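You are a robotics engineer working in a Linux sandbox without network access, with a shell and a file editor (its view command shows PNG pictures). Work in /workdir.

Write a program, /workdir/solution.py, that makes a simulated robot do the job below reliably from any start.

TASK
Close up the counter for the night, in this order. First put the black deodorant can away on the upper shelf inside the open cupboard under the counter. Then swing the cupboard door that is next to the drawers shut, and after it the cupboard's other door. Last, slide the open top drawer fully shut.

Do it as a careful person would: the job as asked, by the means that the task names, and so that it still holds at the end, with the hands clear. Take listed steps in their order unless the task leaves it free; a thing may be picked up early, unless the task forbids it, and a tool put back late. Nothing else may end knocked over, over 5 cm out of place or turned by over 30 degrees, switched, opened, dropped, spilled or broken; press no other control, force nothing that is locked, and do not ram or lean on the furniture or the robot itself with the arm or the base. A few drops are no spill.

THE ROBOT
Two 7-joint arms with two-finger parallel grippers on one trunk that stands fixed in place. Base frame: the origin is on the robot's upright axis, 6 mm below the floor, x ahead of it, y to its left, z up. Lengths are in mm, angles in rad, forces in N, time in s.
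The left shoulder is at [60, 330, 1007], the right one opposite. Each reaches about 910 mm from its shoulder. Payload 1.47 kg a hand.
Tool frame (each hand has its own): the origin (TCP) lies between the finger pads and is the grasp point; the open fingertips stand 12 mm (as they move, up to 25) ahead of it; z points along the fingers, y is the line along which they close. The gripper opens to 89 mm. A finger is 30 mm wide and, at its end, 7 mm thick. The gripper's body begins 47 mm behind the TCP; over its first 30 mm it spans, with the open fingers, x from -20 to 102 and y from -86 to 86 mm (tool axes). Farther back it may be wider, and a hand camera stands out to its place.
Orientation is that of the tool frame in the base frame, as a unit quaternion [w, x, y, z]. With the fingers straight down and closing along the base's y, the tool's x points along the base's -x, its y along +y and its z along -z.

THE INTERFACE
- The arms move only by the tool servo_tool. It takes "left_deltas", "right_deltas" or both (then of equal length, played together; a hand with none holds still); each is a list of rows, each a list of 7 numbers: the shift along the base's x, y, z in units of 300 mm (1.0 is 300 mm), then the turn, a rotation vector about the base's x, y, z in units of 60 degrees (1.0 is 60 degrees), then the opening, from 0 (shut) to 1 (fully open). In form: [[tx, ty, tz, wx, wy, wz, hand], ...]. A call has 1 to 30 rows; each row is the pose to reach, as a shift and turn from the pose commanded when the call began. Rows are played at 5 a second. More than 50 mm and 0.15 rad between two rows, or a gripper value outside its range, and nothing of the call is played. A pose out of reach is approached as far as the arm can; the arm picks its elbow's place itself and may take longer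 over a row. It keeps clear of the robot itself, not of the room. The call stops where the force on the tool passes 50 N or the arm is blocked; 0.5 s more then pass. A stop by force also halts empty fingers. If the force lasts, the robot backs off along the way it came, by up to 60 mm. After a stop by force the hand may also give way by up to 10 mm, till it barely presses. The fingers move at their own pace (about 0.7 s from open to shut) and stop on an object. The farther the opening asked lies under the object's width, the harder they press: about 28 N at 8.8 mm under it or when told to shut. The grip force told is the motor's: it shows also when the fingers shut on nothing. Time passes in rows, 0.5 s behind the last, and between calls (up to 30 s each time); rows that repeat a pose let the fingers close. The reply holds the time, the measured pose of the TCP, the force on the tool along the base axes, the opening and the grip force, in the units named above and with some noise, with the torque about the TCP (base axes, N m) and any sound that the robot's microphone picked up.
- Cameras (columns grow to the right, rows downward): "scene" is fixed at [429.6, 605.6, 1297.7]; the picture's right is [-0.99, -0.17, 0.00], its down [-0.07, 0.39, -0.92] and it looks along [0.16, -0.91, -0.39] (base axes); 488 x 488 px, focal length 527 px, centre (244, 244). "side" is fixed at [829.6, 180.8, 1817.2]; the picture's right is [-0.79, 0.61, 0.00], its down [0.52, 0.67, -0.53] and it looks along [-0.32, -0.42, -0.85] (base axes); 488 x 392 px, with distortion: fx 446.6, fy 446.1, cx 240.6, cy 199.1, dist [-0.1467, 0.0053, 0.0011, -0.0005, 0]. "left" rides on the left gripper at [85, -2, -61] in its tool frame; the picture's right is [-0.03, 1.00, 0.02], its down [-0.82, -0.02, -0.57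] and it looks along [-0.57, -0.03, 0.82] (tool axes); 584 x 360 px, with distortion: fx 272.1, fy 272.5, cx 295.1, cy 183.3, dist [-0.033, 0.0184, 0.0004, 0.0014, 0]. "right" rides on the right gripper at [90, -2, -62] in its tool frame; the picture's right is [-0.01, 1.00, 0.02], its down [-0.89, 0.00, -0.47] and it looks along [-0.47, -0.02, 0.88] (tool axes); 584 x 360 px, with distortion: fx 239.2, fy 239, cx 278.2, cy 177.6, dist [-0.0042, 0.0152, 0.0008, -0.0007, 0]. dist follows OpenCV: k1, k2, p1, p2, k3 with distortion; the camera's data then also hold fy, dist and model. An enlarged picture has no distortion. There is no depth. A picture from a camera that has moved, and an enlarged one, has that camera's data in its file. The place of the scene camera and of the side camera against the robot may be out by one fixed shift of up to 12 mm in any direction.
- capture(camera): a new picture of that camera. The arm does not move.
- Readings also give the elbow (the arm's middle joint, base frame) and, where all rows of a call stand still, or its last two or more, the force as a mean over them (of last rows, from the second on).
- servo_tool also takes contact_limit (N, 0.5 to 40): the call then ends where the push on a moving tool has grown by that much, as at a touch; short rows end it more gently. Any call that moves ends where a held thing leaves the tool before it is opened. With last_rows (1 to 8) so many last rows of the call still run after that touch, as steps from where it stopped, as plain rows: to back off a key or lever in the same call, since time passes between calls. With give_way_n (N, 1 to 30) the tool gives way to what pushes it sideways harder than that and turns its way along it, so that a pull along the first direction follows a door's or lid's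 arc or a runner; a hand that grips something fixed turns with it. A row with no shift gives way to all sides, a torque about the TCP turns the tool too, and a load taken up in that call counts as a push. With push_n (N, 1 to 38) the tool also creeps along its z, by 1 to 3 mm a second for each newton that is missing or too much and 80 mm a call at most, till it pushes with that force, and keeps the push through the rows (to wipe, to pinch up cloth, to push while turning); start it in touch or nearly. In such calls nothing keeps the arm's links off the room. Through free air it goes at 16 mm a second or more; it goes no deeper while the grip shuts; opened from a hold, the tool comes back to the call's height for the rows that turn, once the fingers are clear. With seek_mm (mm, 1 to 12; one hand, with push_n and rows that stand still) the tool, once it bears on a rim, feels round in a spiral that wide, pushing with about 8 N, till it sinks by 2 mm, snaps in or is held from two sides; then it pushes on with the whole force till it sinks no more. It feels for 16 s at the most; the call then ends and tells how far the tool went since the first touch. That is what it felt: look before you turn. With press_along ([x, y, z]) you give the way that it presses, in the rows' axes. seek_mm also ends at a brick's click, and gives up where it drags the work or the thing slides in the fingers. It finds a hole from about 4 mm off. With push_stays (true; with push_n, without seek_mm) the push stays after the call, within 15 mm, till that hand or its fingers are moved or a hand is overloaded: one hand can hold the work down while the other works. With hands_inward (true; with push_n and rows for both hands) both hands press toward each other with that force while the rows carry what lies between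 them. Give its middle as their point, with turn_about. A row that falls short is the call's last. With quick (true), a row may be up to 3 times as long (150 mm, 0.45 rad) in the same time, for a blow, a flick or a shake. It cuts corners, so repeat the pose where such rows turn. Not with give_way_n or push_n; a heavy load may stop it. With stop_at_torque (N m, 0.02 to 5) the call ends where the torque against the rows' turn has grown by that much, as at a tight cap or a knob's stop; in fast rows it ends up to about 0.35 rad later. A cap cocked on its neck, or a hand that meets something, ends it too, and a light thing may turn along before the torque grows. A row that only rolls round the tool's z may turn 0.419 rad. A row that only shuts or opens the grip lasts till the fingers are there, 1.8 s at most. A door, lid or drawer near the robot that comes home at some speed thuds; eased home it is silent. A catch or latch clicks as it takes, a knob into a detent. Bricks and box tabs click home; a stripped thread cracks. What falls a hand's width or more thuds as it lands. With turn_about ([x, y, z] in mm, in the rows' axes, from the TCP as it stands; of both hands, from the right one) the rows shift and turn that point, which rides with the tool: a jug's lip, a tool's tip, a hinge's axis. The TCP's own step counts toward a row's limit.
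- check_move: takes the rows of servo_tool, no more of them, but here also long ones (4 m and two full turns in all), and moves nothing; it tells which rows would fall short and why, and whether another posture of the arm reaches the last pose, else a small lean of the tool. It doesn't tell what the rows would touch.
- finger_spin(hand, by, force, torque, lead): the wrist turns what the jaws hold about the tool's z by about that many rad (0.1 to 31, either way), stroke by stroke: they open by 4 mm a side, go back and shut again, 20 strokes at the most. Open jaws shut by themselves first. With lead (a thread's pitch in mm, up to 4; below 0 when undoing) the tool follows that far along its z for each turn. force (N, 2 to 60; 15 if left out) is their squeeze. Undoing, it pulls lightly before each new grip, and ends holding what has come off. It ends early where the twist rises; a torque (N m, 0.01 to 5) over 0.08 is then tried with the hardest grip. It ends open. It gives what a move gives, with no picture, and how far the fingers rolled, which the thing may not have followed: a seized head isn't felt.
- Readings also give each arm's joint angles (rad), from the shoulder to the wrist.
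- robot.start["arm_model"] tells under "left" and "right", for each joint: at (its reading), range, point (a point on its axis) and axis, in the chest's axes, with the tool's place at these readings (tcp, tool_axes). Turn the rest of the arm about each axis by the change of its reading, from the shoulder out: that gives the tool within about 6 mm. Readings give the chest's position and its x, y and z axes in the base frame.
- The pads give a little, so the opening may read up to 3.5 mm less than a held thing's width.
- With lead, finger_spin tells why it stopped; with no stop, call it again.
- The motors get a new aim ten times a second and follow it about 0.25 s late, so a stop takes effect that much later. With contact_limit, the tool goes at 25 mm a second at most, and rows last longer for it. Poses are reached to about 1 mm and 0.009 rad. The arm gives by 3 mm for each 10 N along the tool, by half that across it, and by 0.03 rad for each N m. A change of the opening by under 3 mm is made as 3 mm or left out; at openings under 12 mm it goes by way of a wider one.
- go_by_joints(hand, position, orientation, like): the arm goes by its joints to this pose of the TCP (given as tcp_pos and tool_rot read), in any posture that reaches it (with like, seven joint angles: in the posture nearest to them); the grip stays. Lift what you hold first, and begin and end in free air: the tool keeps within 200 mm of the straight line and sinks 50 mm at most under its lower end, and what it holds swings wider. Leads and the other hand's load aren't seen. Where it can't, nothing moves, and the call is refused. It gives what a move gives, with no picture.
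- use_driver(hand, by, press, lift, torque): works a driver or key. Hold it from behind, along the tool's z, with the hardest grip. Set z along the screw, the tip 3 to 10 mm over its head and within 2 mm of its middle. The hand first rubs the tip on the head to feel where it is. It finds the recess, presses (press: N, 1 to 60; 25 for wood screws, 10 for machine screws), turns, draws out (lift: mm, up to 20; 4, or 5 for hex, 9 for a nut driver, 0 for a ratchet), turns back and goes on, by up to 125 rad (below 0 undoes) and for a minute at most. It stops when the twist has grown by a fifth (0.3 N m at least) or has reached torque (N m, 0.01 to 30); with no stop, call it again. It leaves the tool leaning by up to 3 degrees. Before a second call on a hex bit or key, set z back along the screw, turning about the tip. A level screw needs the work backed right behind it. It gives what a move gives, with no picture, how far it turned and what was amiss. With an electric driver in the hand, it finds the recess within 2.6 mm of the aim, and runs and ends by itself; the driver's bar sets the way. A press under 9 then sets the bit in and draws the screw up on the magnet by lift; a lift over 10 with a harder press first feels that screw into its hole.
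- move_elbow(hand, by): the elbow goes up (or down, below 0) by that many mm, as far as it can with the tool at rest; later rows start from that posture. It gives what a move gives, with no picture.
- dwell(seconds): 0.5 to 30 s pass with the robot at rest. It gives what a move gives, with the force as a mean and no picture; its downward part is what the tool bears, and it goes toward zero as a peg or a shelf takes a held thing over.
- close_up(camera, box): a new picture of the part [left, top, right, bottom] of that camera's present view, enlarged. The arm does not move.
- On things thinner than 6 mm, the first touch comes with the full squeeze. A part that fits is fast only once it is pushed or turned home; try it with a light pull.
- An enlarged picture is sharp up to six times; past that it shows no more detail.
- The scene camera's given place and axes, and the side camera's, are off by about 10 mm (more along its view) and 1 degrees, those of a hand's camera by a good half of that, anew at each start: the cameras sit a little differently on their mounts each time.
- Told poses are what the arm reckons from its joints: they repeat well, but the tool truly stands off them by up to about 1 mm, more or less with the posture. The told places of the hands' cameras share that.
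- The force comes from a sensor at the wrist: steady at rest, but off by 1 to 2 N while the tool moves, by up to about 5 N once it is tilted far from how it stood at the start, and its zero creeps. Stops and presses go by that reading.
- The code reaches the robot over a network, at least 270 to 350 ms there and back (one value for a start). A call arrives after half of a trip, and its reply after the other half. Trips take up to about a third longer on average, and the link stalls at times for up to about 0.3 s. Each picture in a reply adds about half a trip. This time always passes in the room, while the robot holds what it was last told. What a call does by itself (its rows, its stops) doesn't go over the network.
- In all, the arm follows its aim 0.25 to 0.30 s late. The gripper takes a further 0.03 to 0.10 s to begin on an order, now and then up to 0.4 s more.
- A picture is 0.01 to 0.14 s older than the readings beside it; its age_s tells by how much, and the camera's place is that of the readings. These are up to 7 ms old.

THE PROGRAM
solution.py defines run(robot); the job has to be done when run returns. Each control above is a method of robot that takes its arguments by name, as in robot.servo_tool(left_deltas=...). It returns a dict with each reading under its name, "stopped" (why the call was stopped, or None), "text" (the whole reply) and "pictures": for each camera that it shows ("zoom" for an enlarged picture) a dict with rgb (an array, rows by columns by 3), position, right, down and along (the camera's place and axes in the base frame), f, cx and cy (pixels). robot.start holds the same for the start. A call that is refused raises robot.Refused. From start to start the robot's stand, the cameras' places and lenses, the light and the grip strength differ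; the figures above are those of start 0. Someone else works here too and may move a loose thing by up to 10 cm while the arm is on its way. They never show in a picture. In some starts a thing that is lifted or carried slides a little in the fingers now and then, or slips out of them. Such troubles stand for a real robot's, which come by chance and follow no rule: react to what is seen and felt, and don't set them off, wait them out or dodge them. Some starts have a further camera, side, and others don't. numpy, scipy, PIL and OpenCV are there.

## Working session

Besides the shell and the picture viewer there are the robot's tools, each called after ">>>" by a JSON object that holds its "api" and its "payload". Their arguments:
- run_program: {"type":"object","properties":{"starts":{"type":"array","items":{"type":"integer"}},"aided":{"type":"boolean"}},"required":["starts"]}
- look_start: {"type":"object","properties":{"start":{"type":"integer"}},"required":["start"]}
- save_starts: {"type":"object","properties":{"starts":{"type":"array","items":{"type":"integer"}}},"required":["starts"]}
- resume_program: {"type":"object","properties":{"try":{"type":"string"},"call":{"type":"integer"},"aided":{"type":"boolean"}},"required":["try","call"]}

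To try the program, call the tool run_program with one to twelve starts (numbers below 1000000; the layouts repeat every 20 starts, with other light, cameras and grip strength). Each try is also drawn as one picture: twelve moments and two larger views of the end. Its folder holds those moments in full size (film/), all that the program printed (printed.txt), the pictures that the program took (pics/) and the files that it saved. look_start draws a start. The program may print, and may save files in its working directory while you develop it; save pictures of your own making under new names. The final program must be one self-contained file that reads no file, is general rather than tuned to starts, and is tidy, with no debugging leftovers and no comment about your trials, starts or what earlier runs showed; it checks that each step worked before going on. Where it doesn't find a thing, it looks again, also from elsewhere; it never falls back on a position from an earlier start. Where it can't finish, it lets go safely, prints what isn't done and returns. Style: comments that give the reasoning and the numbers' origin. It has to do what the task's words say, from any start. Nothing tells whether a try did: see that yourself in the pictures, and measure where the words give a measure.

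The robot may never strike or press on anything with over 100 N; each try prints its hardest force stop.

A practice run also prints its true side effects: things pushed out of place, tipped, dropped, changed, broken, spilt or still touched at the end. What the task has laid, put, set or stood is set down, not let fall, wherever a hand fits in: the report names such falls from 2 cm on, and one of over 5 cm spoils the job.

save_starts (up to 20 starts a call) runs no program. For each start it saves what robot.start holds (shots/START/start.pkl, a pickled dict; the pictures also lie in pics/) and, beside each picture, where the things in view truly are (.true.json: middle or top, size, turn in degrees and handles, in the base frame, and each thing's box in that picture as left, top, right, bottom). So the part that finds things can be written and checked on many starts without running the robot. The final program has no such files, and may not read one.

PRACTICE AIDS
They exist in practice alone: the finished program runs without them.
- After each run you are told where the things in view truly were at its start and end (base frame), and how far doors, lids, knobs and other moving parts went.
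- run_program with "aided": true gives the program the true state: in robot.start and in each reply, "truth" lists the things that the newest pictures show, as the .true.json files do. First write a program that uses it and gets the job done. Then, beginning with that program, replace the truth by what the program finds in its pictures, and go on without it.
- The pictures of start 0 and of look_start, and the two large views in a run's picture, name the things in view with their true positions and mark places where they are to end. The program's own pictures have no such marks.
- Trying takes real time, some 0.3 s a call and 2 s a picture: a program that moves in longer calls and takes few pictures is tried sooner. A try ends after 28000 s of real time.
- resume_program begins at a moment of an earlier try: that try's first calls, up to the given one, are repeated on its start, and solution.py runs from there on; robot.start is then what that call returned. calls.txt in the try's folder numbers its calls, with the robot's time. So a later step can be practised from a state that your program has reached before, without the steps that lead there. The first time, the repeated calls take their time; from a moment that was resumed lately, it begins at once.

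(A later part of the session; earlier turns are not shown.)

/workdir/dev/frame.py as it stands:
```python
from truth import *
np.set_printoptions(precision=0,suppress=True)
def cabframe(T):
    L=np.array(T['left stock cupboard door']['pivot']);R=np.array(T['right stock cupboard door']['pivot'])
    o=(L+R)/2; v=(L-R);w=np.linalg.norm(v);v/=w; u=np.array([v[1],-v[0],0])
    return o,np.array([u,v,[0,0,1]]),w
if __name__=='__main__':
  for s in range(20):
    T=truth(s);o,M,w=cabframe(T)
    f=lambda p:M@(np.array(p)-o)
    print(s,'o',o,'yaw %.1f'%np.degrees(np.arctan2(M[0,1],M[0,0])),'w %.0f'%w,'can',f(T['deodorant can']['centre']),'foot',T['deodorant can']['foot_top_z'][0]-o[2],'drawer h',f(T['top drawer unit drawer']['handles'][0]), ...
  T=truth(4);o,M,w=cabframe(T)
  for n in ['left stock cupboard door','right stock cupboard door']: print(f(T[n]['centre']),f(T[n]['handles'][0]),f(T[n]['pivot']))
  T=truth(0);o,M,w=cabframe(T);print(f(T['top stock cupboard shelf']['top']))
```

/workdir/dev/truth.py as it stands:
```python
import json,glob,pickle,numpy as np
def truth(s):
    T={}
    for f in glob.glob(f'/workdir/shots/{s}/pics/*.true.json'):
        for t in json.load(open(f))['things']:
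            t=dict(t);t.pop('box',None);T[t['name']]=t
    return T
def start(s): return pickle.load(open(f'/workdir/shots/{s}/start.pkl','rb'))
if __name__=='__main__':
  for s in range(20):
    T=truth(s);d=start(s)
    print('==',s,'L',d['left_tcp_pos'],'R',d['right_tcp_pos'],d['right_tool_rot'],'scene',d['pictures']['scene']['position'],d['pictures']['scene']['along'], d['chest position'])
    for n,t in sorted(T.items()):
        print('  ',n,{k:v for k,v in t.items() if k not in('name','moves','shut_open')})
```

View /workdir/out/a.png

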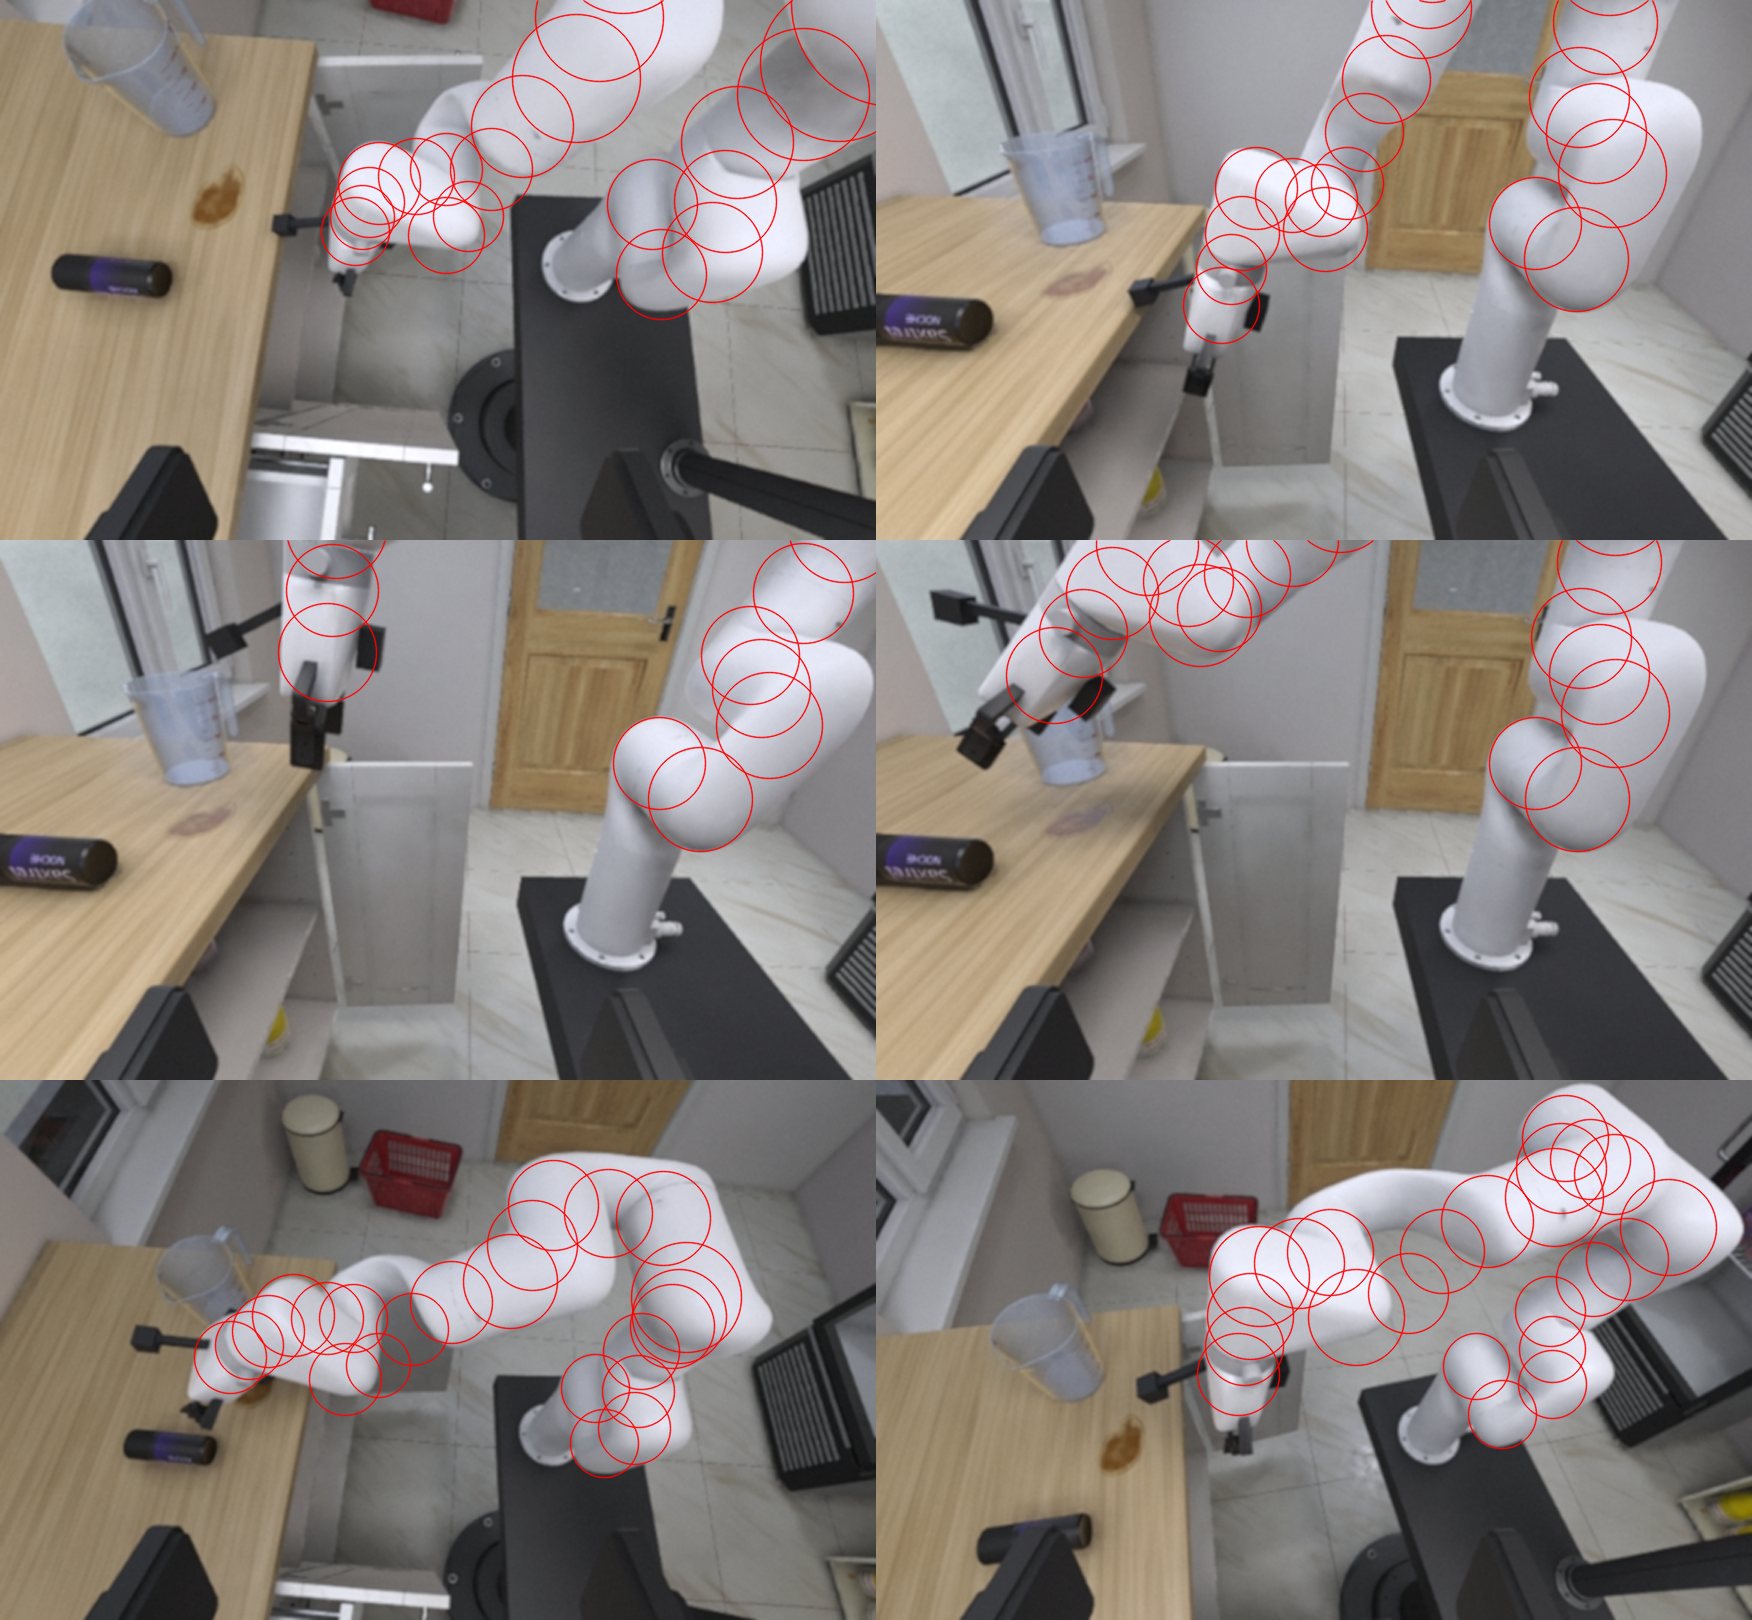

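```bash
mkdir -p /workdir/dev/src; cd /workdir/dev/src; cat > 10_head.py <<'E'
"""Close up the counter: can onto the upper shelf, both doors shut, drawer shut."""
import itertools

import cv2
import numpy as np
from scipy import ndimage
from scipy.optimize import least_squares
from scipy.spatial.transform import Rotation

UP = np.array([0.0, 0.0, 1.0])

WORKTOP = ((-20, -310, -30), (600, 710, 0))
SHELF = ((35, -277, -398), (559, 277, -380))
HINGE_V = 297.5
DOOR_WIDTH = 296.0
FRONT_TOP, DOOR_FOOT, FRONT_THICK = -33.0, -748.0, 19.0
DRAWER_V, DRAWER_FOOT = (302.0, 698.0), -175.0
LEFT, RIGHT = 1, -1

TIP_AHEAD = 25.0
FINGER_HALF = 15.0
FULL_OPENING = 89.0


class Unfinished(Exception):
    """A step cannot be done; the message says why."""


def turn(rotvec):
    return Rotation.from_rotvec(rotvec).as_matrix()


def turn_between(start, end):
    return Rotation.from_matrix(end @ start.T).as_rotvec()


def level(heading):
    """The level unit vector of a heading (rad from the x axis)."""
    return np.array([np.cos(heading), np.sin(heading), 0.0])


def heading_of(vector):
    return np.arctan2(vector[1], vector[0])


def aim(heading, tilt_deg):
    """Tool axes with the fingers swung from straight down toward a heading, camera on top."""
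    tilt = np.radians(tilt_deg)
    z = np.sin(tilt) * level(heading) - np.cos(tilt) * UP
    x = np.cos(tilt) * level(heading) + np.sin(tilt) * UP
    return np.column_stack([x, np.cross(z, x), z])


def in_steps(poses, step_mm, step_rad):
    """The poses after the first, with poses put between them so that no step is longer than given."""
    steps = []
    for (p0, r0), (p1, r1) in zip(poses, poses[1:]):
        swing = turn_between(r0, r1)
        count = int(np.ceil(max(np.linalg.norm(p1 - p0) / step_mm, np.linalg.norm(swing) / step_rad, 1e-6)))
        steps += [(p0 + (p1 - p0) * s, turn(swing * s) @ r0) for s in np.arange(1, count + 1) / count]
    return steps


class Box:
    """A box from corner `low` to corner `high` in a frame whose axes are the rows of `axes`."""

    def __init__(self, origin, axes, low, high):
        self.origin, self.axes = np.asarray(origin, float), np.asarray(axes, float)
        self.low, self.high = np.asarray(low, float), np.asarray(high, float)

    def to_base(self, points):
        return self.origin + np.asarray(points, float) @ self.axes

    def from_base(self, points):
        return (points - self.origin) @ self.axes.T

    def distance(self, points):
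        local = self.from_base(points)
        outside = np.maximum(self.low - local, local - self.high)
        return np.linalg.norm(np.maximum(outside, 0), axis=-1) + np.minimum(outside.max(axis=-1), 0)

    def hides(self, eye, points):
        """Whether the box, less a skin of 0.5 mm so that it spares its own edges, is in the line of sight."""
        start = self.from_base(eye)
        way = self.from_base(points) - start + 1e-9
        a, b = (self.low + 0.5 - start) / way, (self.high - 0.5 - start) / way
        enters, leaves = np.minimum(a, b).max(axis=-1), np.maximum(a, b).min(axis=-1)
        return (enters < leaves) & (enters < 1) & (leaves > 0)


class Counter:
    """Where the counter stands and how far its doors (rad) and its top drawer (mm) are open."""

    def __init__(self, origin, yaw, doors, drawer):
        self.origin, self.yaw = np.array(origin, float), yaw
        self.doors, self.drawer = dict(doors), drawer
        self.axes = np.array([level(yaw), level(yaw + np.pi / 2), UP])

    def to_base(self, points):
        return self.origin + np.asarray(points, float) @ self.axes

    def from_base(self, points):
        return (points - self.origin) @ self.axes.T

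    def box(self, low, high):
        return Box(self.origin, self.axes, low, high)

    def door(self, side, angle=None):
        """A door's leaf; its axes run from the hinge to the free edge, out of its front, and up."""
        angle = self.doors[side] if angle is None else angle
        sin, cos = np.sin(angle), np.cos(angle)
        axes = np.array([[-sin, -side * cos, 0], [-cos, side * sin, 0], UP]) @ self.axes
        return Box(self.to_base([0, side * HINGE_V, 0]), axes, (0, -FRONT_THICK, DOOR_FOOT), (DOOR_WIDTH, 0, FRONT_TOP))

    def drawer_front(self, out=None):
        """The drawer's front; its axes run along it, out of it, and up, like a door's."""
        out = self.drawer if out is None else out
        axes = np.array([[0, 1, 0], [-1, 0, 0], UP]) @ self.axes
        return Box(self.to_base([-out, DRAWER_V[0], 0]), axes,
                   (0, -FRONT_THICK, DRAWER_FOOT), (DRAWER_V[1] - DRAWER_V[0], 0, FRONT_TOP))

    def parts(self):
        """Every part that the arm could meet, by name."""
        parts = {
            "worktop": self.box(*WORKTOP),
            "top rail": self.box((20, -300, -50), (120, 300, -30)),
            "shelf": self.box(*SHELF),
            "end wall": self.box((20, -300, -750), (580, -280, -30)),
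            "drawer unit": self.box((20, 280, -750), (580, 700, -30)),
            "lower drawers": self.box((-45, 302, -750), (20, 698, DRAWER_FOOT)),
            "drawer": self.box((-self.drawer, DRAWER_V[0], DRAWER_FOOT), (20, DRAWER_V[1], FRONT_TOP)),
            "drawer handle": self.box((-self.drawer - 45, 385, -110), (-self.drawer, 615, -96)),
        }
        for side, name in ((LEFT, "left door"), (RIGHT, "right door")):
            leaf = parts[name] = self.door(side)
            parts[name + " handle"] = Box(leaf.origin, leaf.axes, (254, 0, -243), (267, 45, -62))
        return parts
E
cat > 20_arm.py <<'E'


ARM_BALLS = (
    (1, (0, 85, 0), 50), (1, (0, 85, 65), 48), (1, (0, 88, 125), 48), (1, (0, 0, 125), 50),
    (2, (0, 0, 200), 46), (2, (25, 15, 245), 46), (2, (52, 35, 293), 50),
    (3, (52, -65, 293), 50), (3, (15, -68, 335), 45), (3, (-25, -68, 375), 45), (3, (-25, 0, 375), 47),
    (3, (-25, 0, 420), 44), (4, (-25, 0, 460), 43), (4, (-25, 0, 495), 43), (4, (-25, -40, 540), 37),
    (4, (-25, -60, 590), 37), (4, (-25, -55, 635), 43), (5, (-25, 25, 635), 45), (5, (-101, 0, 635), 47),
    (5, (-101, 0, 690), 43))
HAND_BALLS = (
    ((0, 0, -145), 43), ((0, 20, -105), 40), ((0, -20, -105), 40), ((0, 30, -68), 24), ((0, -30, -68), 24),
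    ((0, 58, -58), 20), ((0, -58, -58), 20), ((-38, 0, -92), 22), ((62, 0, -92), 12), ((98, 0, -70), 24))


class ArmModel:
    """Foretells the joint angles along a path, and how near the links then come to things."""

    def __init__(self, start, hand):
        model = start["arm_model"][hand]
        chest, chest_axes = np.array(start["chest position"]), np.array(start["chest axes"])
        self.at, self.range = np.array(model["at"]), np.array(model["range"])
        self.points = chest + np.array(model["point"]) @ chest_axes
        self.axes = np.array(model["axis"]) @ chest_axes
        self.axes /= np.linalg.norm(self.axes, axis=1, keepdims=True)
        self.tcp = chest + np.array(model["tcp"]) @ chest_axes
        self.tool = (np.array(model["tool_axes"]) @ chest_axes).T
        self.shoulder = self.points[0]
        self.cross = np.array([np.cross(np.eye(3), axis) for axis in self.axes])
        turns, shifts = self.links(np.zeros(7))
        balls = [(link, turns[link].T @ (self.shoulder + at - shifts[link]), size) for link, at, size in ARM_BALLS]
        balls += [(6, self.tcp + self.tool @ at, size) for at, size in HAND_BALLS]
        self.ball_link, self.ball_at, self.ball_size = (np.array(column) for column in zip(*balls))

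    def links(self, joints):
        """Each link's turn and shift from where it was at the start."""
        change = (joints - self.at)[:, None, None]
        own = np.eye(3) + np.sin(change) * self.cross + (1 - np.cos(change)) * (self.cross @ self.cross)
        shifts = self.points - np.einsum("nij,nj->ni", own, self.points)
        for i in range(1, 7):
            shifts[i] = shifts[i - 1] + own[i - 1] @ shifts[i]
            own[i] = own[i - 1] @ own[i]
        return own, shifts

    def solve(self, joints, pose):
        """The joint angles of a nearby pose by the least joint motion, or None if it is out of reach."""
        for _ in range(25):
            turns, shifts = self.links(joints)
            tcp = turns[6] @ self.tcp + shifts[6]
            rest = pose[1] @ (turns[6] @ self.tool).T
            error = np.concatenate([(pose[0] - tcp) / 300, 0.5 * (rest - rest.T)[[2, 0, 1], [1, 2, 0]]])
            if error @ error < 1e-6:
                return joints
            axes = np.einsum("nij,nj->ni", turns, self.axes)
            levers = tcp - np.einsum("nij,nj->ni", turns, self.points) - shifts
            jacobian = np.hstack([np.cross(axes, levers) / 300, axes]).T
            joints = joints + jacobian.T @ np.linalg.solve(jacobian @ jacobian.T + 1e-3 * np.eye(6), error)
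        return None

    def trace(self, joints, poses):
        """The joint angles along a path that begins at poses[0], or None if a joint would reach its end."""
        trace = []
        for pose in in_steps(poses, 25, 0.1):
            joints = self.solve(joints, pose)
            if joints is None or np.any(joints < self.range[:, 0] + 0.1) or np.any(joints > self.range[:, 1] - 0.1):
                return None
            trace.append(joints)
        return np.array(trace)

    def balls(self, trace):
        centres = []
        for joints in trace:
            turns, shifts = self.links(joints)
            centres.append(np.einsum("nij,nj->ni", turns[self.ball_link], self.ball_at) + shifts[self.ball_link])
        return np.array(centres)

    def gaps(self, trace, boxes):
        centres = self.balls(trace)
        gaps = {name: (box.distance(centres) - self.ball_size).min() for name, box in {**boxes, **STAND}.items()}
        outer, inner = self.ball_link >= 4, self.ball_link <= 1
        apart = np.linalg.norm(centres[:, outer, None] - centres[:, None, inner], axis=-1)
        gaps["self"] = (apart - self.ball_size[outer, None] - self.ball_size[inner]).min()
        column = Box(self.shoulder, np.eye(3), (0, 0, -267), (0, 0, 0))
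        gaps["column"] = (column.distance(centres[:, outer]) - self.ball_size[outer] - 52).min()
        return gaps


STAND = {"plate": Box((0, 0, 0), np.eye(3), (-120, -480, 690), (170, 480, 740)),
         "mast": Box((0, 0, 0), np.eye(3), (-90, -28, 740), (-34, 28, 1450)),
         "head": Box((0, 0, 0), np.eye(3), (-100, -100, 1430), (30, 100, 1580))}
E
cd ..; cat > load.py <<'E'
import glob,types,sys,pickle
import numpy as np
from truth import *
from frame import cabframe
np.set_printoptions(precision=2,suppress=True,linewidth=220)
src=''.join(open(f).read() for f in sorted(glob.glob('/workdir/dev/src/*.py')))
open('/workdir/dev/sol.py','w').write(src)
import sol
from sol import *
def true_counter(T):
    if not isinstance(T,dict) or 'things' in T: T={t['name']:t for t in (T['things'] if isinstance(T,dict) else T)}
    o,M,w=cabframe(T)
    return Counter(o+[0,0,390.5],np.arctan2(M[0,1],M[0,0]),{LEFT:np.radians(T['left stock cupboard door']['now']),RIGHT:np.radians(T['right stock cupboard door']['now'])},T['top drawer unit drawer']['now'])
def fkpose(m,q):
    R,t=m.links(np.array(q,float));return R[6]@m.tcp+t[6],R[6]@m.tool
def worst(g,n=4): return ' '.join('%s %.0f'%(k,v) for k,v in sorted(g.items(),key=lambda kv:kv[1])[:n])
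E
cat > t6.py <<'E'
from load import *
import time
for s in [0,1,4,7,13,15]:
    c=true_counter(truth(s));m=ArmModel(start(s),'right');sh=c.from_base(m.shoulder);print(s,sh)
    for tilt,u,v in [(45,100,50),(50,100,50),(55,100,50),(55,120,50),(60,120,50),(55,120,0),(55,120,130)]:
        hd=heading_of(c.to_base([u,v,0])-m.shoulder)
        def P(uu,z,t): return c.to_base([uu,sh[1]+(v-sh[1])*(uu-sh[0])/(u-sh[0]),z]),aim(hd,t)
        q=np.array([hd,-0.47,0,2.36,0,1.08,0])
        path=[fkpose(m,q),P(-170,130,10),P(-175,-60,5),P(-150,-190,12),P(-30,-280,38),P(u,-315,tilt),P(u,-349,tilt)]
        t=time.time();tr=m.trace(q,path)
        print('  ',tilt,u,v,None if tr is None else (worst(m.gaps(tr,c.parts())),'|',worst(m.gaps(tr[-3:],c.parts()),2),tr[-1]),round(time.time()-t,3))
E
python3 t6.py
```

```text
0 [-474.18 -143.79  101.5 ]
   45 100 50 ('worktop 38 shelf 51 top rail 72 plate 74', '|', 'worktop 38 shelf 51', array([-0.35,  1.35,  0.  ,  1.78,  0.  , -0.78, -0.  ])) 0.013
   50 100 50 ('worktop 34 shelf 44 top rail 72 plate 74', '|', 'worktop 34 shelf 44', array([-0.35,  1.41,  0.  ,  1.75,  0.  , -0.89, -0.  ])) 0.014
   55 100 50 ('worktop 36 shelf 37 top rail 72 plate 74', '|', 'worktop 36 shelf 37', array([-0.35,  1.48,  0.  ,  1.7 ,  0.  , -1.  , -0.  ])) 0.014
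   55 120 50 ('worktop 31 shelf 31 plate 72 top rail 72', '|', 'worktop 31 shelf 31', array([-0.36,  1.49,  0.  ,  1.63,  0.  , -0.94, -0.  ])) 0.016
   60 120 50 ('shelf 23 worktop 32 plate 72 top rail 72', '|', 'shelf 23 worktop 32', array([-0.36,  1.57,  0.  ,  1.57,  0.  , -1.04, -0.  ])) 0.014
   55 120 0 ('worktop 31 shelf 31 plate 52 top rail 71', '|', 'worktop 31 shelf 31', array([-0.44,  1.48,  0.  ,  1.68,  0.  , -0.98, -0.  ])) 0.013
   55 120 130 ('shelf 31 worktop 34 top rail 74 self 88', '|', 'shelf 31 worktop 34', array([-0.25,  1.52,  0.  ,  1.51,  0.  , -0.85, -0.  ])) 0.014
1 [-498.06  -76.68  113.5 ]
   45 100 50 ('worktop 35 shelf 52 top rail 71 self 87', '|', 'shelf 52 worktop 55', array([ 0.32,  1.4 , -0.  ,  1.72,  0.  , -0.76,  0.  ])) 0.011
   50 100 50 ('worktop 35 shelf 45 top rail 71 self 87', '|', 'shelf 45 worktop 54', array([ 0.32,  1.46, -0.  ,  1.69,  0.  , -0.88,  0.  ])) 0.012
   55 100 50 ('worktop 35 shelf 39 top rail 71 self 87', '|', 'shelf 39 worktop 55', array([ 0.32,  1.53, -0.  ,  1.64,  0.  , -0.98,  0.  ])) 0.011
   55 120 50 ('shelf 32 worktop 35 top rail 71 self 87', '|', 'shelf 32 worktop 51', array([ 0.31,  1.54, -0.  ,  1.56,  0.  , -0.92,  0.  ])) 0.012
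   60 120 50 ('shelf 24 worktop 35 top rail 71 self 87', '|', 'shelf 24 worktop 52', array([ 0.31,  1.61, -0.  ,  1.49,  0.  , -1.01,  0.  ])) 0.012
   55 120 0 ('shelf 32 worktop 34 top rail 70 self 85', '|', 'shelf 32 worktop 53', array([ 0.23,  1.53, -0.  ,  1.59,  0.  , -0.95,  0.  ])) 0.013
   55 120 130 ('shelf 31 worktop 37 top rail 72 drawer unit 90', '|', 'shelf 31 worktop 51', array([ 0.43,  1.56, -0.  ,  1.47,  0.  , -0.86,  0.  ])) 0.012
4 [-472.74   60.64  112.6 ]
   45 100 50 ('plate 13 worktop 33 shelf 52 self 70', '|', 'worktop 44 shelf 52', array([-0.69,  1.37, -0.  ,  1.86,  0.  , -0.87,  0.  ])) 0.013
   50 100 50 ('plate 13 worktop 33 shelf 46 self 70', '|', 'worktop 41 shelf 46', array([-0.69,  1.43, -0.  ,  1.82,  0.  , -0.99,  0.  ])) 0.017
   55 100 50 ('plate 13 worktop 33 shelf 40 self 70', '|', 'shelf 40 worktop 43', array([-0.69,  1.5 , -0.  ,  1.77,  0.  , -1.09,  0.  ])) 0.012
   55 120 50 ('plate 13 shelf 32 worktop 33 self 70', '|', 'shelf 32 worktop 38', array([-0.69,  1.51, -0.  ,  1.71,  0.  , -1.04,  0.  ])) 0.014
   60 120 50 ('plate 13 shelf 24 worktop 33 self 70', '|', 'shelf 24 worktop 40', array([-0.69,  1.58, -0.  ,  1.64,  0.  , -1.13,  0.  ])) 0.014
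   55 120 0 ('plate 17 shelf 32 worktop 33 top rail 70', '|', 'shelf 32 worktop 39', array([-0.78,  1.51, -0.  ,  1.7 ,  0.  , -1.03,  0.  ])) 0.013
   55 120 130 ('plate 24 shelf 32 worktop 34 top rail 70', '|', 'shelf 32 worktop 34', array([-0.56,  1.51, -0.  ,  1.69,  0.  , -1.02,  0.  ])) 0.015
7 [-445.07  -88.08  104.4 ]
   45 100 50 ('worktop 18 plate 49 shelf 51 self 60', '|', 'worktop 18 shelf 51', array([ 0.3 ,  1.34, -0.  ,  1.92, -0.  , -0.9 ,  0.  ])) 0.012
   50 100 50 ('worktop 13 shelf 45 plate 49 self 60', '|', 'worktop 13 shelf 45', array([ 0.3 ,  1.4 , -0.  ,  1.89,  0.  , -1.02,  0.  ])) 0.012
   55 100 50 ('worktop 14 shelf 38 plate 49 top rail 56', '|', 'worktop 14 shelf 38', array([ 0.3 ,  1.47, -0.  ,  1.84,  0.  , -1.13,  0.  ])) 0.015
   55 120 50 ('worktop 9 shelf 31 plate 49 top rail 52', '|', 'worktop 9 shelf 31', array([ 0.29,  1.48, -0.  ,  1.77,  0.  , -1.07,  0.  ])) 0.013
   60 120 50 ('worktop 11 shelf 23 plate 49 top rail 53', '|', 'worktop 11 shelf 23', array([ 0.29,  1.55, -0.  ,  1.71,  0.  , -1.17,  0.  ])) 0.013
   55 120 0 ('worktop 11 shelf 32 plate 48 top rail 54', '|', 'worktop 11 shelf 32', array([ 0.2 ,  1.47, -0.  ,  1.81,  0.  , -1.1 ,  0.  ])) 0.013
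   55 120 130 ('worktop 10 shelf 31 plate 52 top rail 52', '|', 'worktop 10 shelf 31', array([ 0.42,  1.49, -0.  ,  1.69,  0.  , -1.  ,  0.  ])) 0.012
13 [-446.09  -88.67  111.5 ]
   45 100 50 ('worktop 18 shelf 51 plate 59 self 60', '|', 'worktop 18 shelf 51', array([ 0.14,  1.36, -0.  ,  1.89,  0.  , -0.9 ,  0.  ])) 0.013
   50 100 50 ('worktop 14 shelf 45 plate 59 self 60', '|', 'worktop 14 shelf 45', array([ 0.14,  1.43, -0.  ,  1.86,  0.  , -1.02,  0.  ])) 0.012
   55 100 50 ('worktop 15 shelf 38 top rail 57 plate 59', '|', 'worktop 15 shelf 38', array([ 0.14,  1.5 , -0.  ,  1.81,  0.  , -1.12,  0.  ])) 0.012
   55 120 50 ('worktop 10 shelf 31 top rail 53 plate 59', '|', 'worktop 10 shelf 31', array([ 0.13,  1.5 , -0.  ,  1.74,  0.  , -1.07,  0.  ])) 0.014
   60 120 50 ('worktop 12 shelf 23 top rail 54 plate 59', '|', 'worktop 12 shelf 23', array([ 0.13,  1.58, -0.  ,  1.68,  0.  , -1.16,  0.  ])) 0.013
   55 120 0 ('worktop 12 shelf 32 top rail 55 plate 55', '|', 'worktop 12 shelf 32', array([ 0.05,  1.5 , -0.  ,  1.78,  0.  , -1.09,  0.  ])) 0.013
   55 120 130 ('worktop 11 shelf 31 top rail 54 self 67', '|', 'worktop 11 shelf 31', array([ 0.26,  1.52, -0.  ,  1.66,  0.  , -0.99,  0.  ])) 0.012
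15 [-454.4  -247.06  113.4 ]
   45 100 50 ('worktop 28 shelf 49 right door 61 top rail 70', '|', 'worktop 28 shelf 49', array([ 0.42,  1.41,  0.  ,  1.65,  0.  , -0.71, -0.  ])) 0.012
   50 100 50 ('worktop 25 shelf 42 right door 61 top rail 71', '|', 'worktop 25 shelf 42', array([ 0.42,  1.47,  0.  ,  1.62,  0.  , -0.82, -0.  ])) 0.012
   55 100 50 ('worktop 26 shelf 35 right door 61 top rail 69', '|', 'worktop 26 shelf 35', array([ 0.42,  1.54,  0.  ,  1.57, -0.  , -0.93, -0.  ])) 0.012
   55 120 50 ('worktop 21 shelf 31 right door 56 top rail 64', '|', 'worktop 21 shelf 31', array([ 0.41,  1.56,  0.  ,  1.5 , -0.  , -0.87, -0.  ])) 0.012
   60 120 50 ('worktop 22 shelf 22 right door 56 top rail 65', '|', 'worktop 22 shelf 22', array([ 0.41,  1.63,  0.  ,  1.43, -0.  , -0.96, -0.  ])) 0.012
   55 120 0 ('worktop 18 shelf 31 right door 34 top rail 61', '|', 'worktop 18 shelf 31', array([ 0.34,  1.54,  0.  ,  1.58, -0.  , -0.94, -0.  ])) 0.012
   55 120 130 ('worktop 29 shelf 31 top rail 72 plate 90', '|', 'worktop 29 shelf 31', array([ 0.51,  1.62,  0.  ,  1.3 , -0.  , -0.74, -0.  ])) 0.012
```

```bash
cd /workdir/dev; cat > t7.py <<'E'
from load import *
import time
for s in [0,1,4,7,8,9,13,15]:
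    c=true_counter(truth(s));m=ArmModel(start(s),'right');sh=c.from_base(m.shoulder);print(s,sh)
    res=[]
    parts=c.parts();parts.pop('shelf')
    for tilt,u,v,ud,dv,dh,hf in itertools.product([48],[115],[0,60,120],[-180,-165],[-40,0,40],[-20,-10,0,10,20],[0,1]):
        hd=heading_of(c.to_base([u,v,0])-m.shoulder)
        vd=sh[1]+(v-sh[1])*(ud-sh[0])/(u-sh[0])+dv
        h0=heading_of(c.to_base([ud,vd,0])-m.shoulder);h1=h0+np.radians(dh);h2=hd if hf else c.yaw
        q=np.array([h0,-0.47,0,2.36,0,1.08,0]);B=c.to_base
        path=[fkpose(m,q),(B([ud,vd,130]),aim(h1,8)),(B([ud,vd,-60]),aim(h1,5)),(B([ud+20,vd,-190]),aim(h1,12)),(B([-30,(v+vd)/2,-280]),aim((h1+h2)/2,35)),(B([u,v,-315]),aim(h2,tilt)),(B([u,v,-349]),aim(h2,tilt))]
        tr=m.trace(q,path)
        if tr is None: continue
        g=m.gaps(tr,parts);res.append((min(g.values()),(tilt,u,v,ud,dv,dh,hf),worst(g,3),worst(m.gaps(tr[-2:],parts),2),tr[-1]))
    for v in [0,60,120]:
      for r in sorted([r for r in res if r[1][2]==v],key=lambda r:-r[0])[:2]: print('  ',*r[1:])
E
python3 t7.py
```

```text
0 [-474.18 -143.79  101.5 ]
   (48, 115, 0, -180, 40, -10, 0) worktop 42 top rail 74 self 78 worktop 74 top rail 88 [ 0.22  1.56 -0.65  1.79  0.08 -0.69  0.98]
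   (48, 115, 0, -180, 40, -10, 1) worktop 42 top rail 66 self 78 worktop 53 top rail 78 [ 0.04  1.54 -0.6   1.75 -0.14 -0.88  0.82]
   (48, 115, 60, -180, 40, 0, 0) worktop 49 top rail 76 self 83 worktop 52 top rail 99 [-0.08  1.43 -0.08  1.62  0.57 -0.71  0.03]
   (48, 115, 60, -180, 0, 0, 0) worktop 45 top rail 75 self 75 worktop 52 top rail 99 [-0.09  1.43 -0.07  1.62  0.58 -0.72  0.01]
   (48, 115, 120, -180, 40, 0, 0) worktop 52 top rail 77 drawer unit 82 worktop 81 drawer unit 82 [ 0.15  1.49 -0.22  1.48  0.8  -0.56  0.03]
   (48, 115, 120, -180, 0, 0, 0) worktop 48 top rail 76 self 81 worktop 78 drawer unit 82 [ 0.13  1.48 -0.19  1.47  0.81 -0.57 -0.01]
1 [-498.06  -76.68  113.5 ]
   (48, 115, 0, -180, 40, 10, 0) worktop 48 top rail 76 self 78 worktop 56 right door 79 [-0.08  1.55  0.51  1.62  0.28 -0.89 -0.67]
   (48, 115, 0, -180, 40, 10, 1) worktop 48 right door 52 top rail 76 right door 52 worktop 60 [-0.17  1.55  0.53  1.66  0.12 -0.84 -0.73]
   (48, 115, 60, -180, 40, 20, 0) worktop 54 right door 56 self 73 worktop 58 right door 73 [-0.1   1.74  0.82  1.48  0.35 -0.98 -1.04]
   (48, 115, 60, -180, 40, 10, 0) worktop 51 top rail 76 self 87 worktop 53 top rail 95 [ 0.15  1.54  0.43  1.53  0.42 -0.87 -0.57]
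   (48, 115, 120, -180, 0, 20, 1) right door 56 worktop 56 self 72 worktop 60 right door 67 [-0.14  1.74  0.85  1.53  0.22 -0.8  -1.21]
   (48, 115, 120, -180, 40, 20, 1) worktop 55 right door 72 top rail 81 worktop 58 right door 74 [-0.11  1.7   0.79  1.53  0.21 -0.8  -1.12]
4 [-472.74   60.64  112.6 ]
   (48, 115, 0, -180, 0, 0, 0) plate 34 worktop 41 self 67 worktop 42 top rail 85 [-0.85  1.42  0.    1.77 -0.16 -0.89 -0.01]
   (48, 115, 0, -180, -40, 0, 1) plate 34 worktop 39 self 70 worktop 39 top rail 82 [-0.76  1.42 -0.02  1.78 -0.   -0.89  0.03]
   (48, 115, 60, -165, -40, -10, 0) worktop 30 plate 32 left door 47 worktop 38 left door 47 [-0.11  1.62 -0.67  1.78 -0.11 -0.93  0.93]
   (48, 115, 60, -165, -40, -10, 1) worktop 30 plate 32 left door 46 worktop 38 left door 46 [-0.11  1.62 -0.67  1.78 -0.11 -0.93  0.93]
   (48, 115, 120, -180, 40, 0, 1) worktop 35 plate 38 self 70 worktop 35 top rail 82 [-0.59  1.42  0.02  1.78  0.   -0.89 -0.03]
   (48, 115, 120, -180, 0, 0, 0) worktop 33 plate 33 self 67 worktop 33 top rail 81 [-0.51  1.42 -0.    1.77  0.16 -0.89  0.01]
7 [-445.07  -88.08  104.4 ]
   (48, 115, 0, -165, 40, 10, 1) right door 30 worktop 31 self 35 right door 30 worktop 32 [-0.43  1.62  0.71  1.87  0.09 -0.99 -0.98]
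   (48, 115, 0, -165, -40, -10, 0) worktop 27 self 59 top rail 65 worktop 52 top rail 76 [ 0.94  1.61 -0.71  1.91  0.02 -0.86  1.09]
   (48, 115, 60, -180, -40, 10, 0) worktop 43 self 52 plate 63 worktop 43 top rail 92 [ 0.79  1.44 -0.37  1.85  0.29 -0.79  0.53]
   (48, 115, 60, -180, 40, -10, 0) worktop 42 self 63 top rail 70 worktop 68 top rail 79 [ 1.06  1.59 -0.69  1.88  0.1  -0.73  1.08]
   (48, 115, 120, -180, 40, -10, 0) worktop 44 left door 50 self 69 left door 50 worktop 65 [ 1.18  1.59 -0.71  1.82  0.14 -0.59  1.14]
   (48, 115, 120, -180, 0, -10, 0) worktop 42 left door 52 self 60 left door 52 worktop 70 [ 1.16  1.58 -0.68  1.82  0.17 -0.59  1.08]
8 [-449.95   19.38  104.5 ]
   (48, 115, 0, -180, 0, 20, 0) worktop 37 plate 50 self 55 worktop 37 right door 80 [ 2.57 -1.47 -2.7   1.89  0.02 -0.96 -0.61]
   (48, 115, 0, -180, 0, 20, 1) worktop 35 plate 50 self 55 worktop 35 top rail 78 [ 2.59 -1.47 -2.7   1.89  0.06 -0.98 -0.59]
   (48, 115, 60, -165, 40, 10, 0) worktop 32 self 35 plate 61 worktop 38 right door 73 [-0.62  1.62  0.7   1.85  0.15 -1.04 -0.93]
   (48, 115, 60, -165, 40, 10, 1) worktop 32 self 35 right door 61 worktop 44 right door 61 [-0.67  1.62  0.7   1.87  0.09 -0.99 -0.98]
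   (48, 115, 120, -165, 40, 10, 1) worktop 32 self 40 left door 58 worktop 33 left door 58 [-0.55  1.62  0.71  1.85  0.1  -0.97 -0.98]
   (48, 115, 120, -165, 0, 10, 1) worktop 31 self 34 left door 58 worktop 33 left door 58 [-0.56  1.62  0.71  1.85  0.11 -0.98 -0.99]
9 [-452.44 -156.67  111.5 ]
   (48, 115, 0, -180, 40, -10, 0) worktop 43 top rail 64 self 68 worktop 62 top rail 74 [ 1.09  1.64 -0.74  1.83  0.07 -0.7   1.18]
   (48, 115, 0, -180, 40, -10, 1) worktop 42 top rail 51 self 68 worktop 51 top rail 64 [ 0.9   1.64 -0.71  1.77 -0.11 -0.93  0.98]
   (48, 115, 60, -180, 40, -10, 0) worktop 45 top rail 71 self 74 worktop 66 top rail 80 [ 1.17  1.62 -0.71  1.76  0.15 -0.56  1.14]
   (48, 115, 60, -180, -40, 0, 0) worktop 41 self 59 plate 61 worktop 41 top rail 89 [ 0.69  1.45 -0.08  1.64  0.61 -0.75  0.04]
   (48, 115, 120, -180, 40, 0, 0) worktop 54 plate 62 top rail 77 worktop 69 drawer unit 82 [ 0.89  1.5  -0.17  1.47  0.87 -0.6  -0.02]
   (48, 115, 120, -180, 0, 0, 0) worktop 49 plate 61 self 71 worktop 66 drawer unit 82 [ 0.87  1.5  -0.15  1.46  0.87 -0.61 -0.05]
13 [-446.09  -88.67  111.5 ]
   (48, 115, 0, -180, 0, 10, 0) worktop 23 self 53 plate 64 worktop 23 top rail 73 [ 0.4   1.43 -0.27  1.87  0.19 -0.9   0.4 ]
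   (48, 115, 0, -180, -40, 10, 0) worktop 23 right door 48 self 52 worktop 23 top rail 73 [ 0.39  1.43 -0.26  1.87  0.19 -0.9   0.39]
   (48, 115, 60, -180, 0, -10, 0) worktop 41 self 56 column 69 worktop 52 top rail 100 [ 0.71  1.49 -0.46  1.84  0.26 -0.76  0.68]
   (48, 115, 60, -180, -40, 10, 0) worktop 38 self 53 column 64 worktop 38 top rail 87 [ 0.57  1.44 -0.29  1.82  0.33 -0.8   0.42]
   (48, 115, 120, -180, -40, 10, 0) worktop 47 self 55 column 66 worktop 50 drawer unit 82 [ 0.66  1.45 -0.23  1.71  0.54 -0.71  0.28]
   (48, 115, 120, -180, 40, -10, 0) worktop 44 left door 48 top rail 63 left door 48 worktop 58 [ 1.06  1.64 -0.76  1.8   0.09 -0.58  1.25]
15 [-454.4  -247.06  113.4 ]
   (48, 115, 0, -180, 40, 0, 0) worktop 52 right door 64 top rail 77 worktop 53 top rail 100 [ 0.66  1.48 -0.1   1.54  0.74 -0.68 -0.01]
   (48, 115, 0, -180, 40, -10, 0) worktop 46 right door 63 top rail 75 worktop 77 top rail 91 [ 1.07  1.61 -0.66  1.69  0.27 -0.48  1.01]
   (48, 115, 60, -180, 40, 0, 0) worktop 55 top rail 77 plate 84 worktop 98 top rail 100 [ 0.93  1.58 -0.31  1.35  1.07 -0.46 -0.04]
   (48, 115, 60, -180, 0, 0, 0) worktop 51 right door 64 self 76 worktop 91 top rail 100 [ 0.89  1.57 -0.26  1.33  1.09 -0.49 -0.12]
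   (48, 115, 120, -180, 40, 0, 0) worktop 59 plate 60 top rail 78 plate 60 drawer unit 82 [ 1.32  1.86 -0.89  1.24  1.28  0.01  0.4 ]
   (48, 115, 120, -180, 0, 0, 0) plate 51 worktop 54 top rail 77 plate 51 drawer unit 82 [ 1.34  1.89 -0.93  1.23  1.36  0.04  0.37]
```

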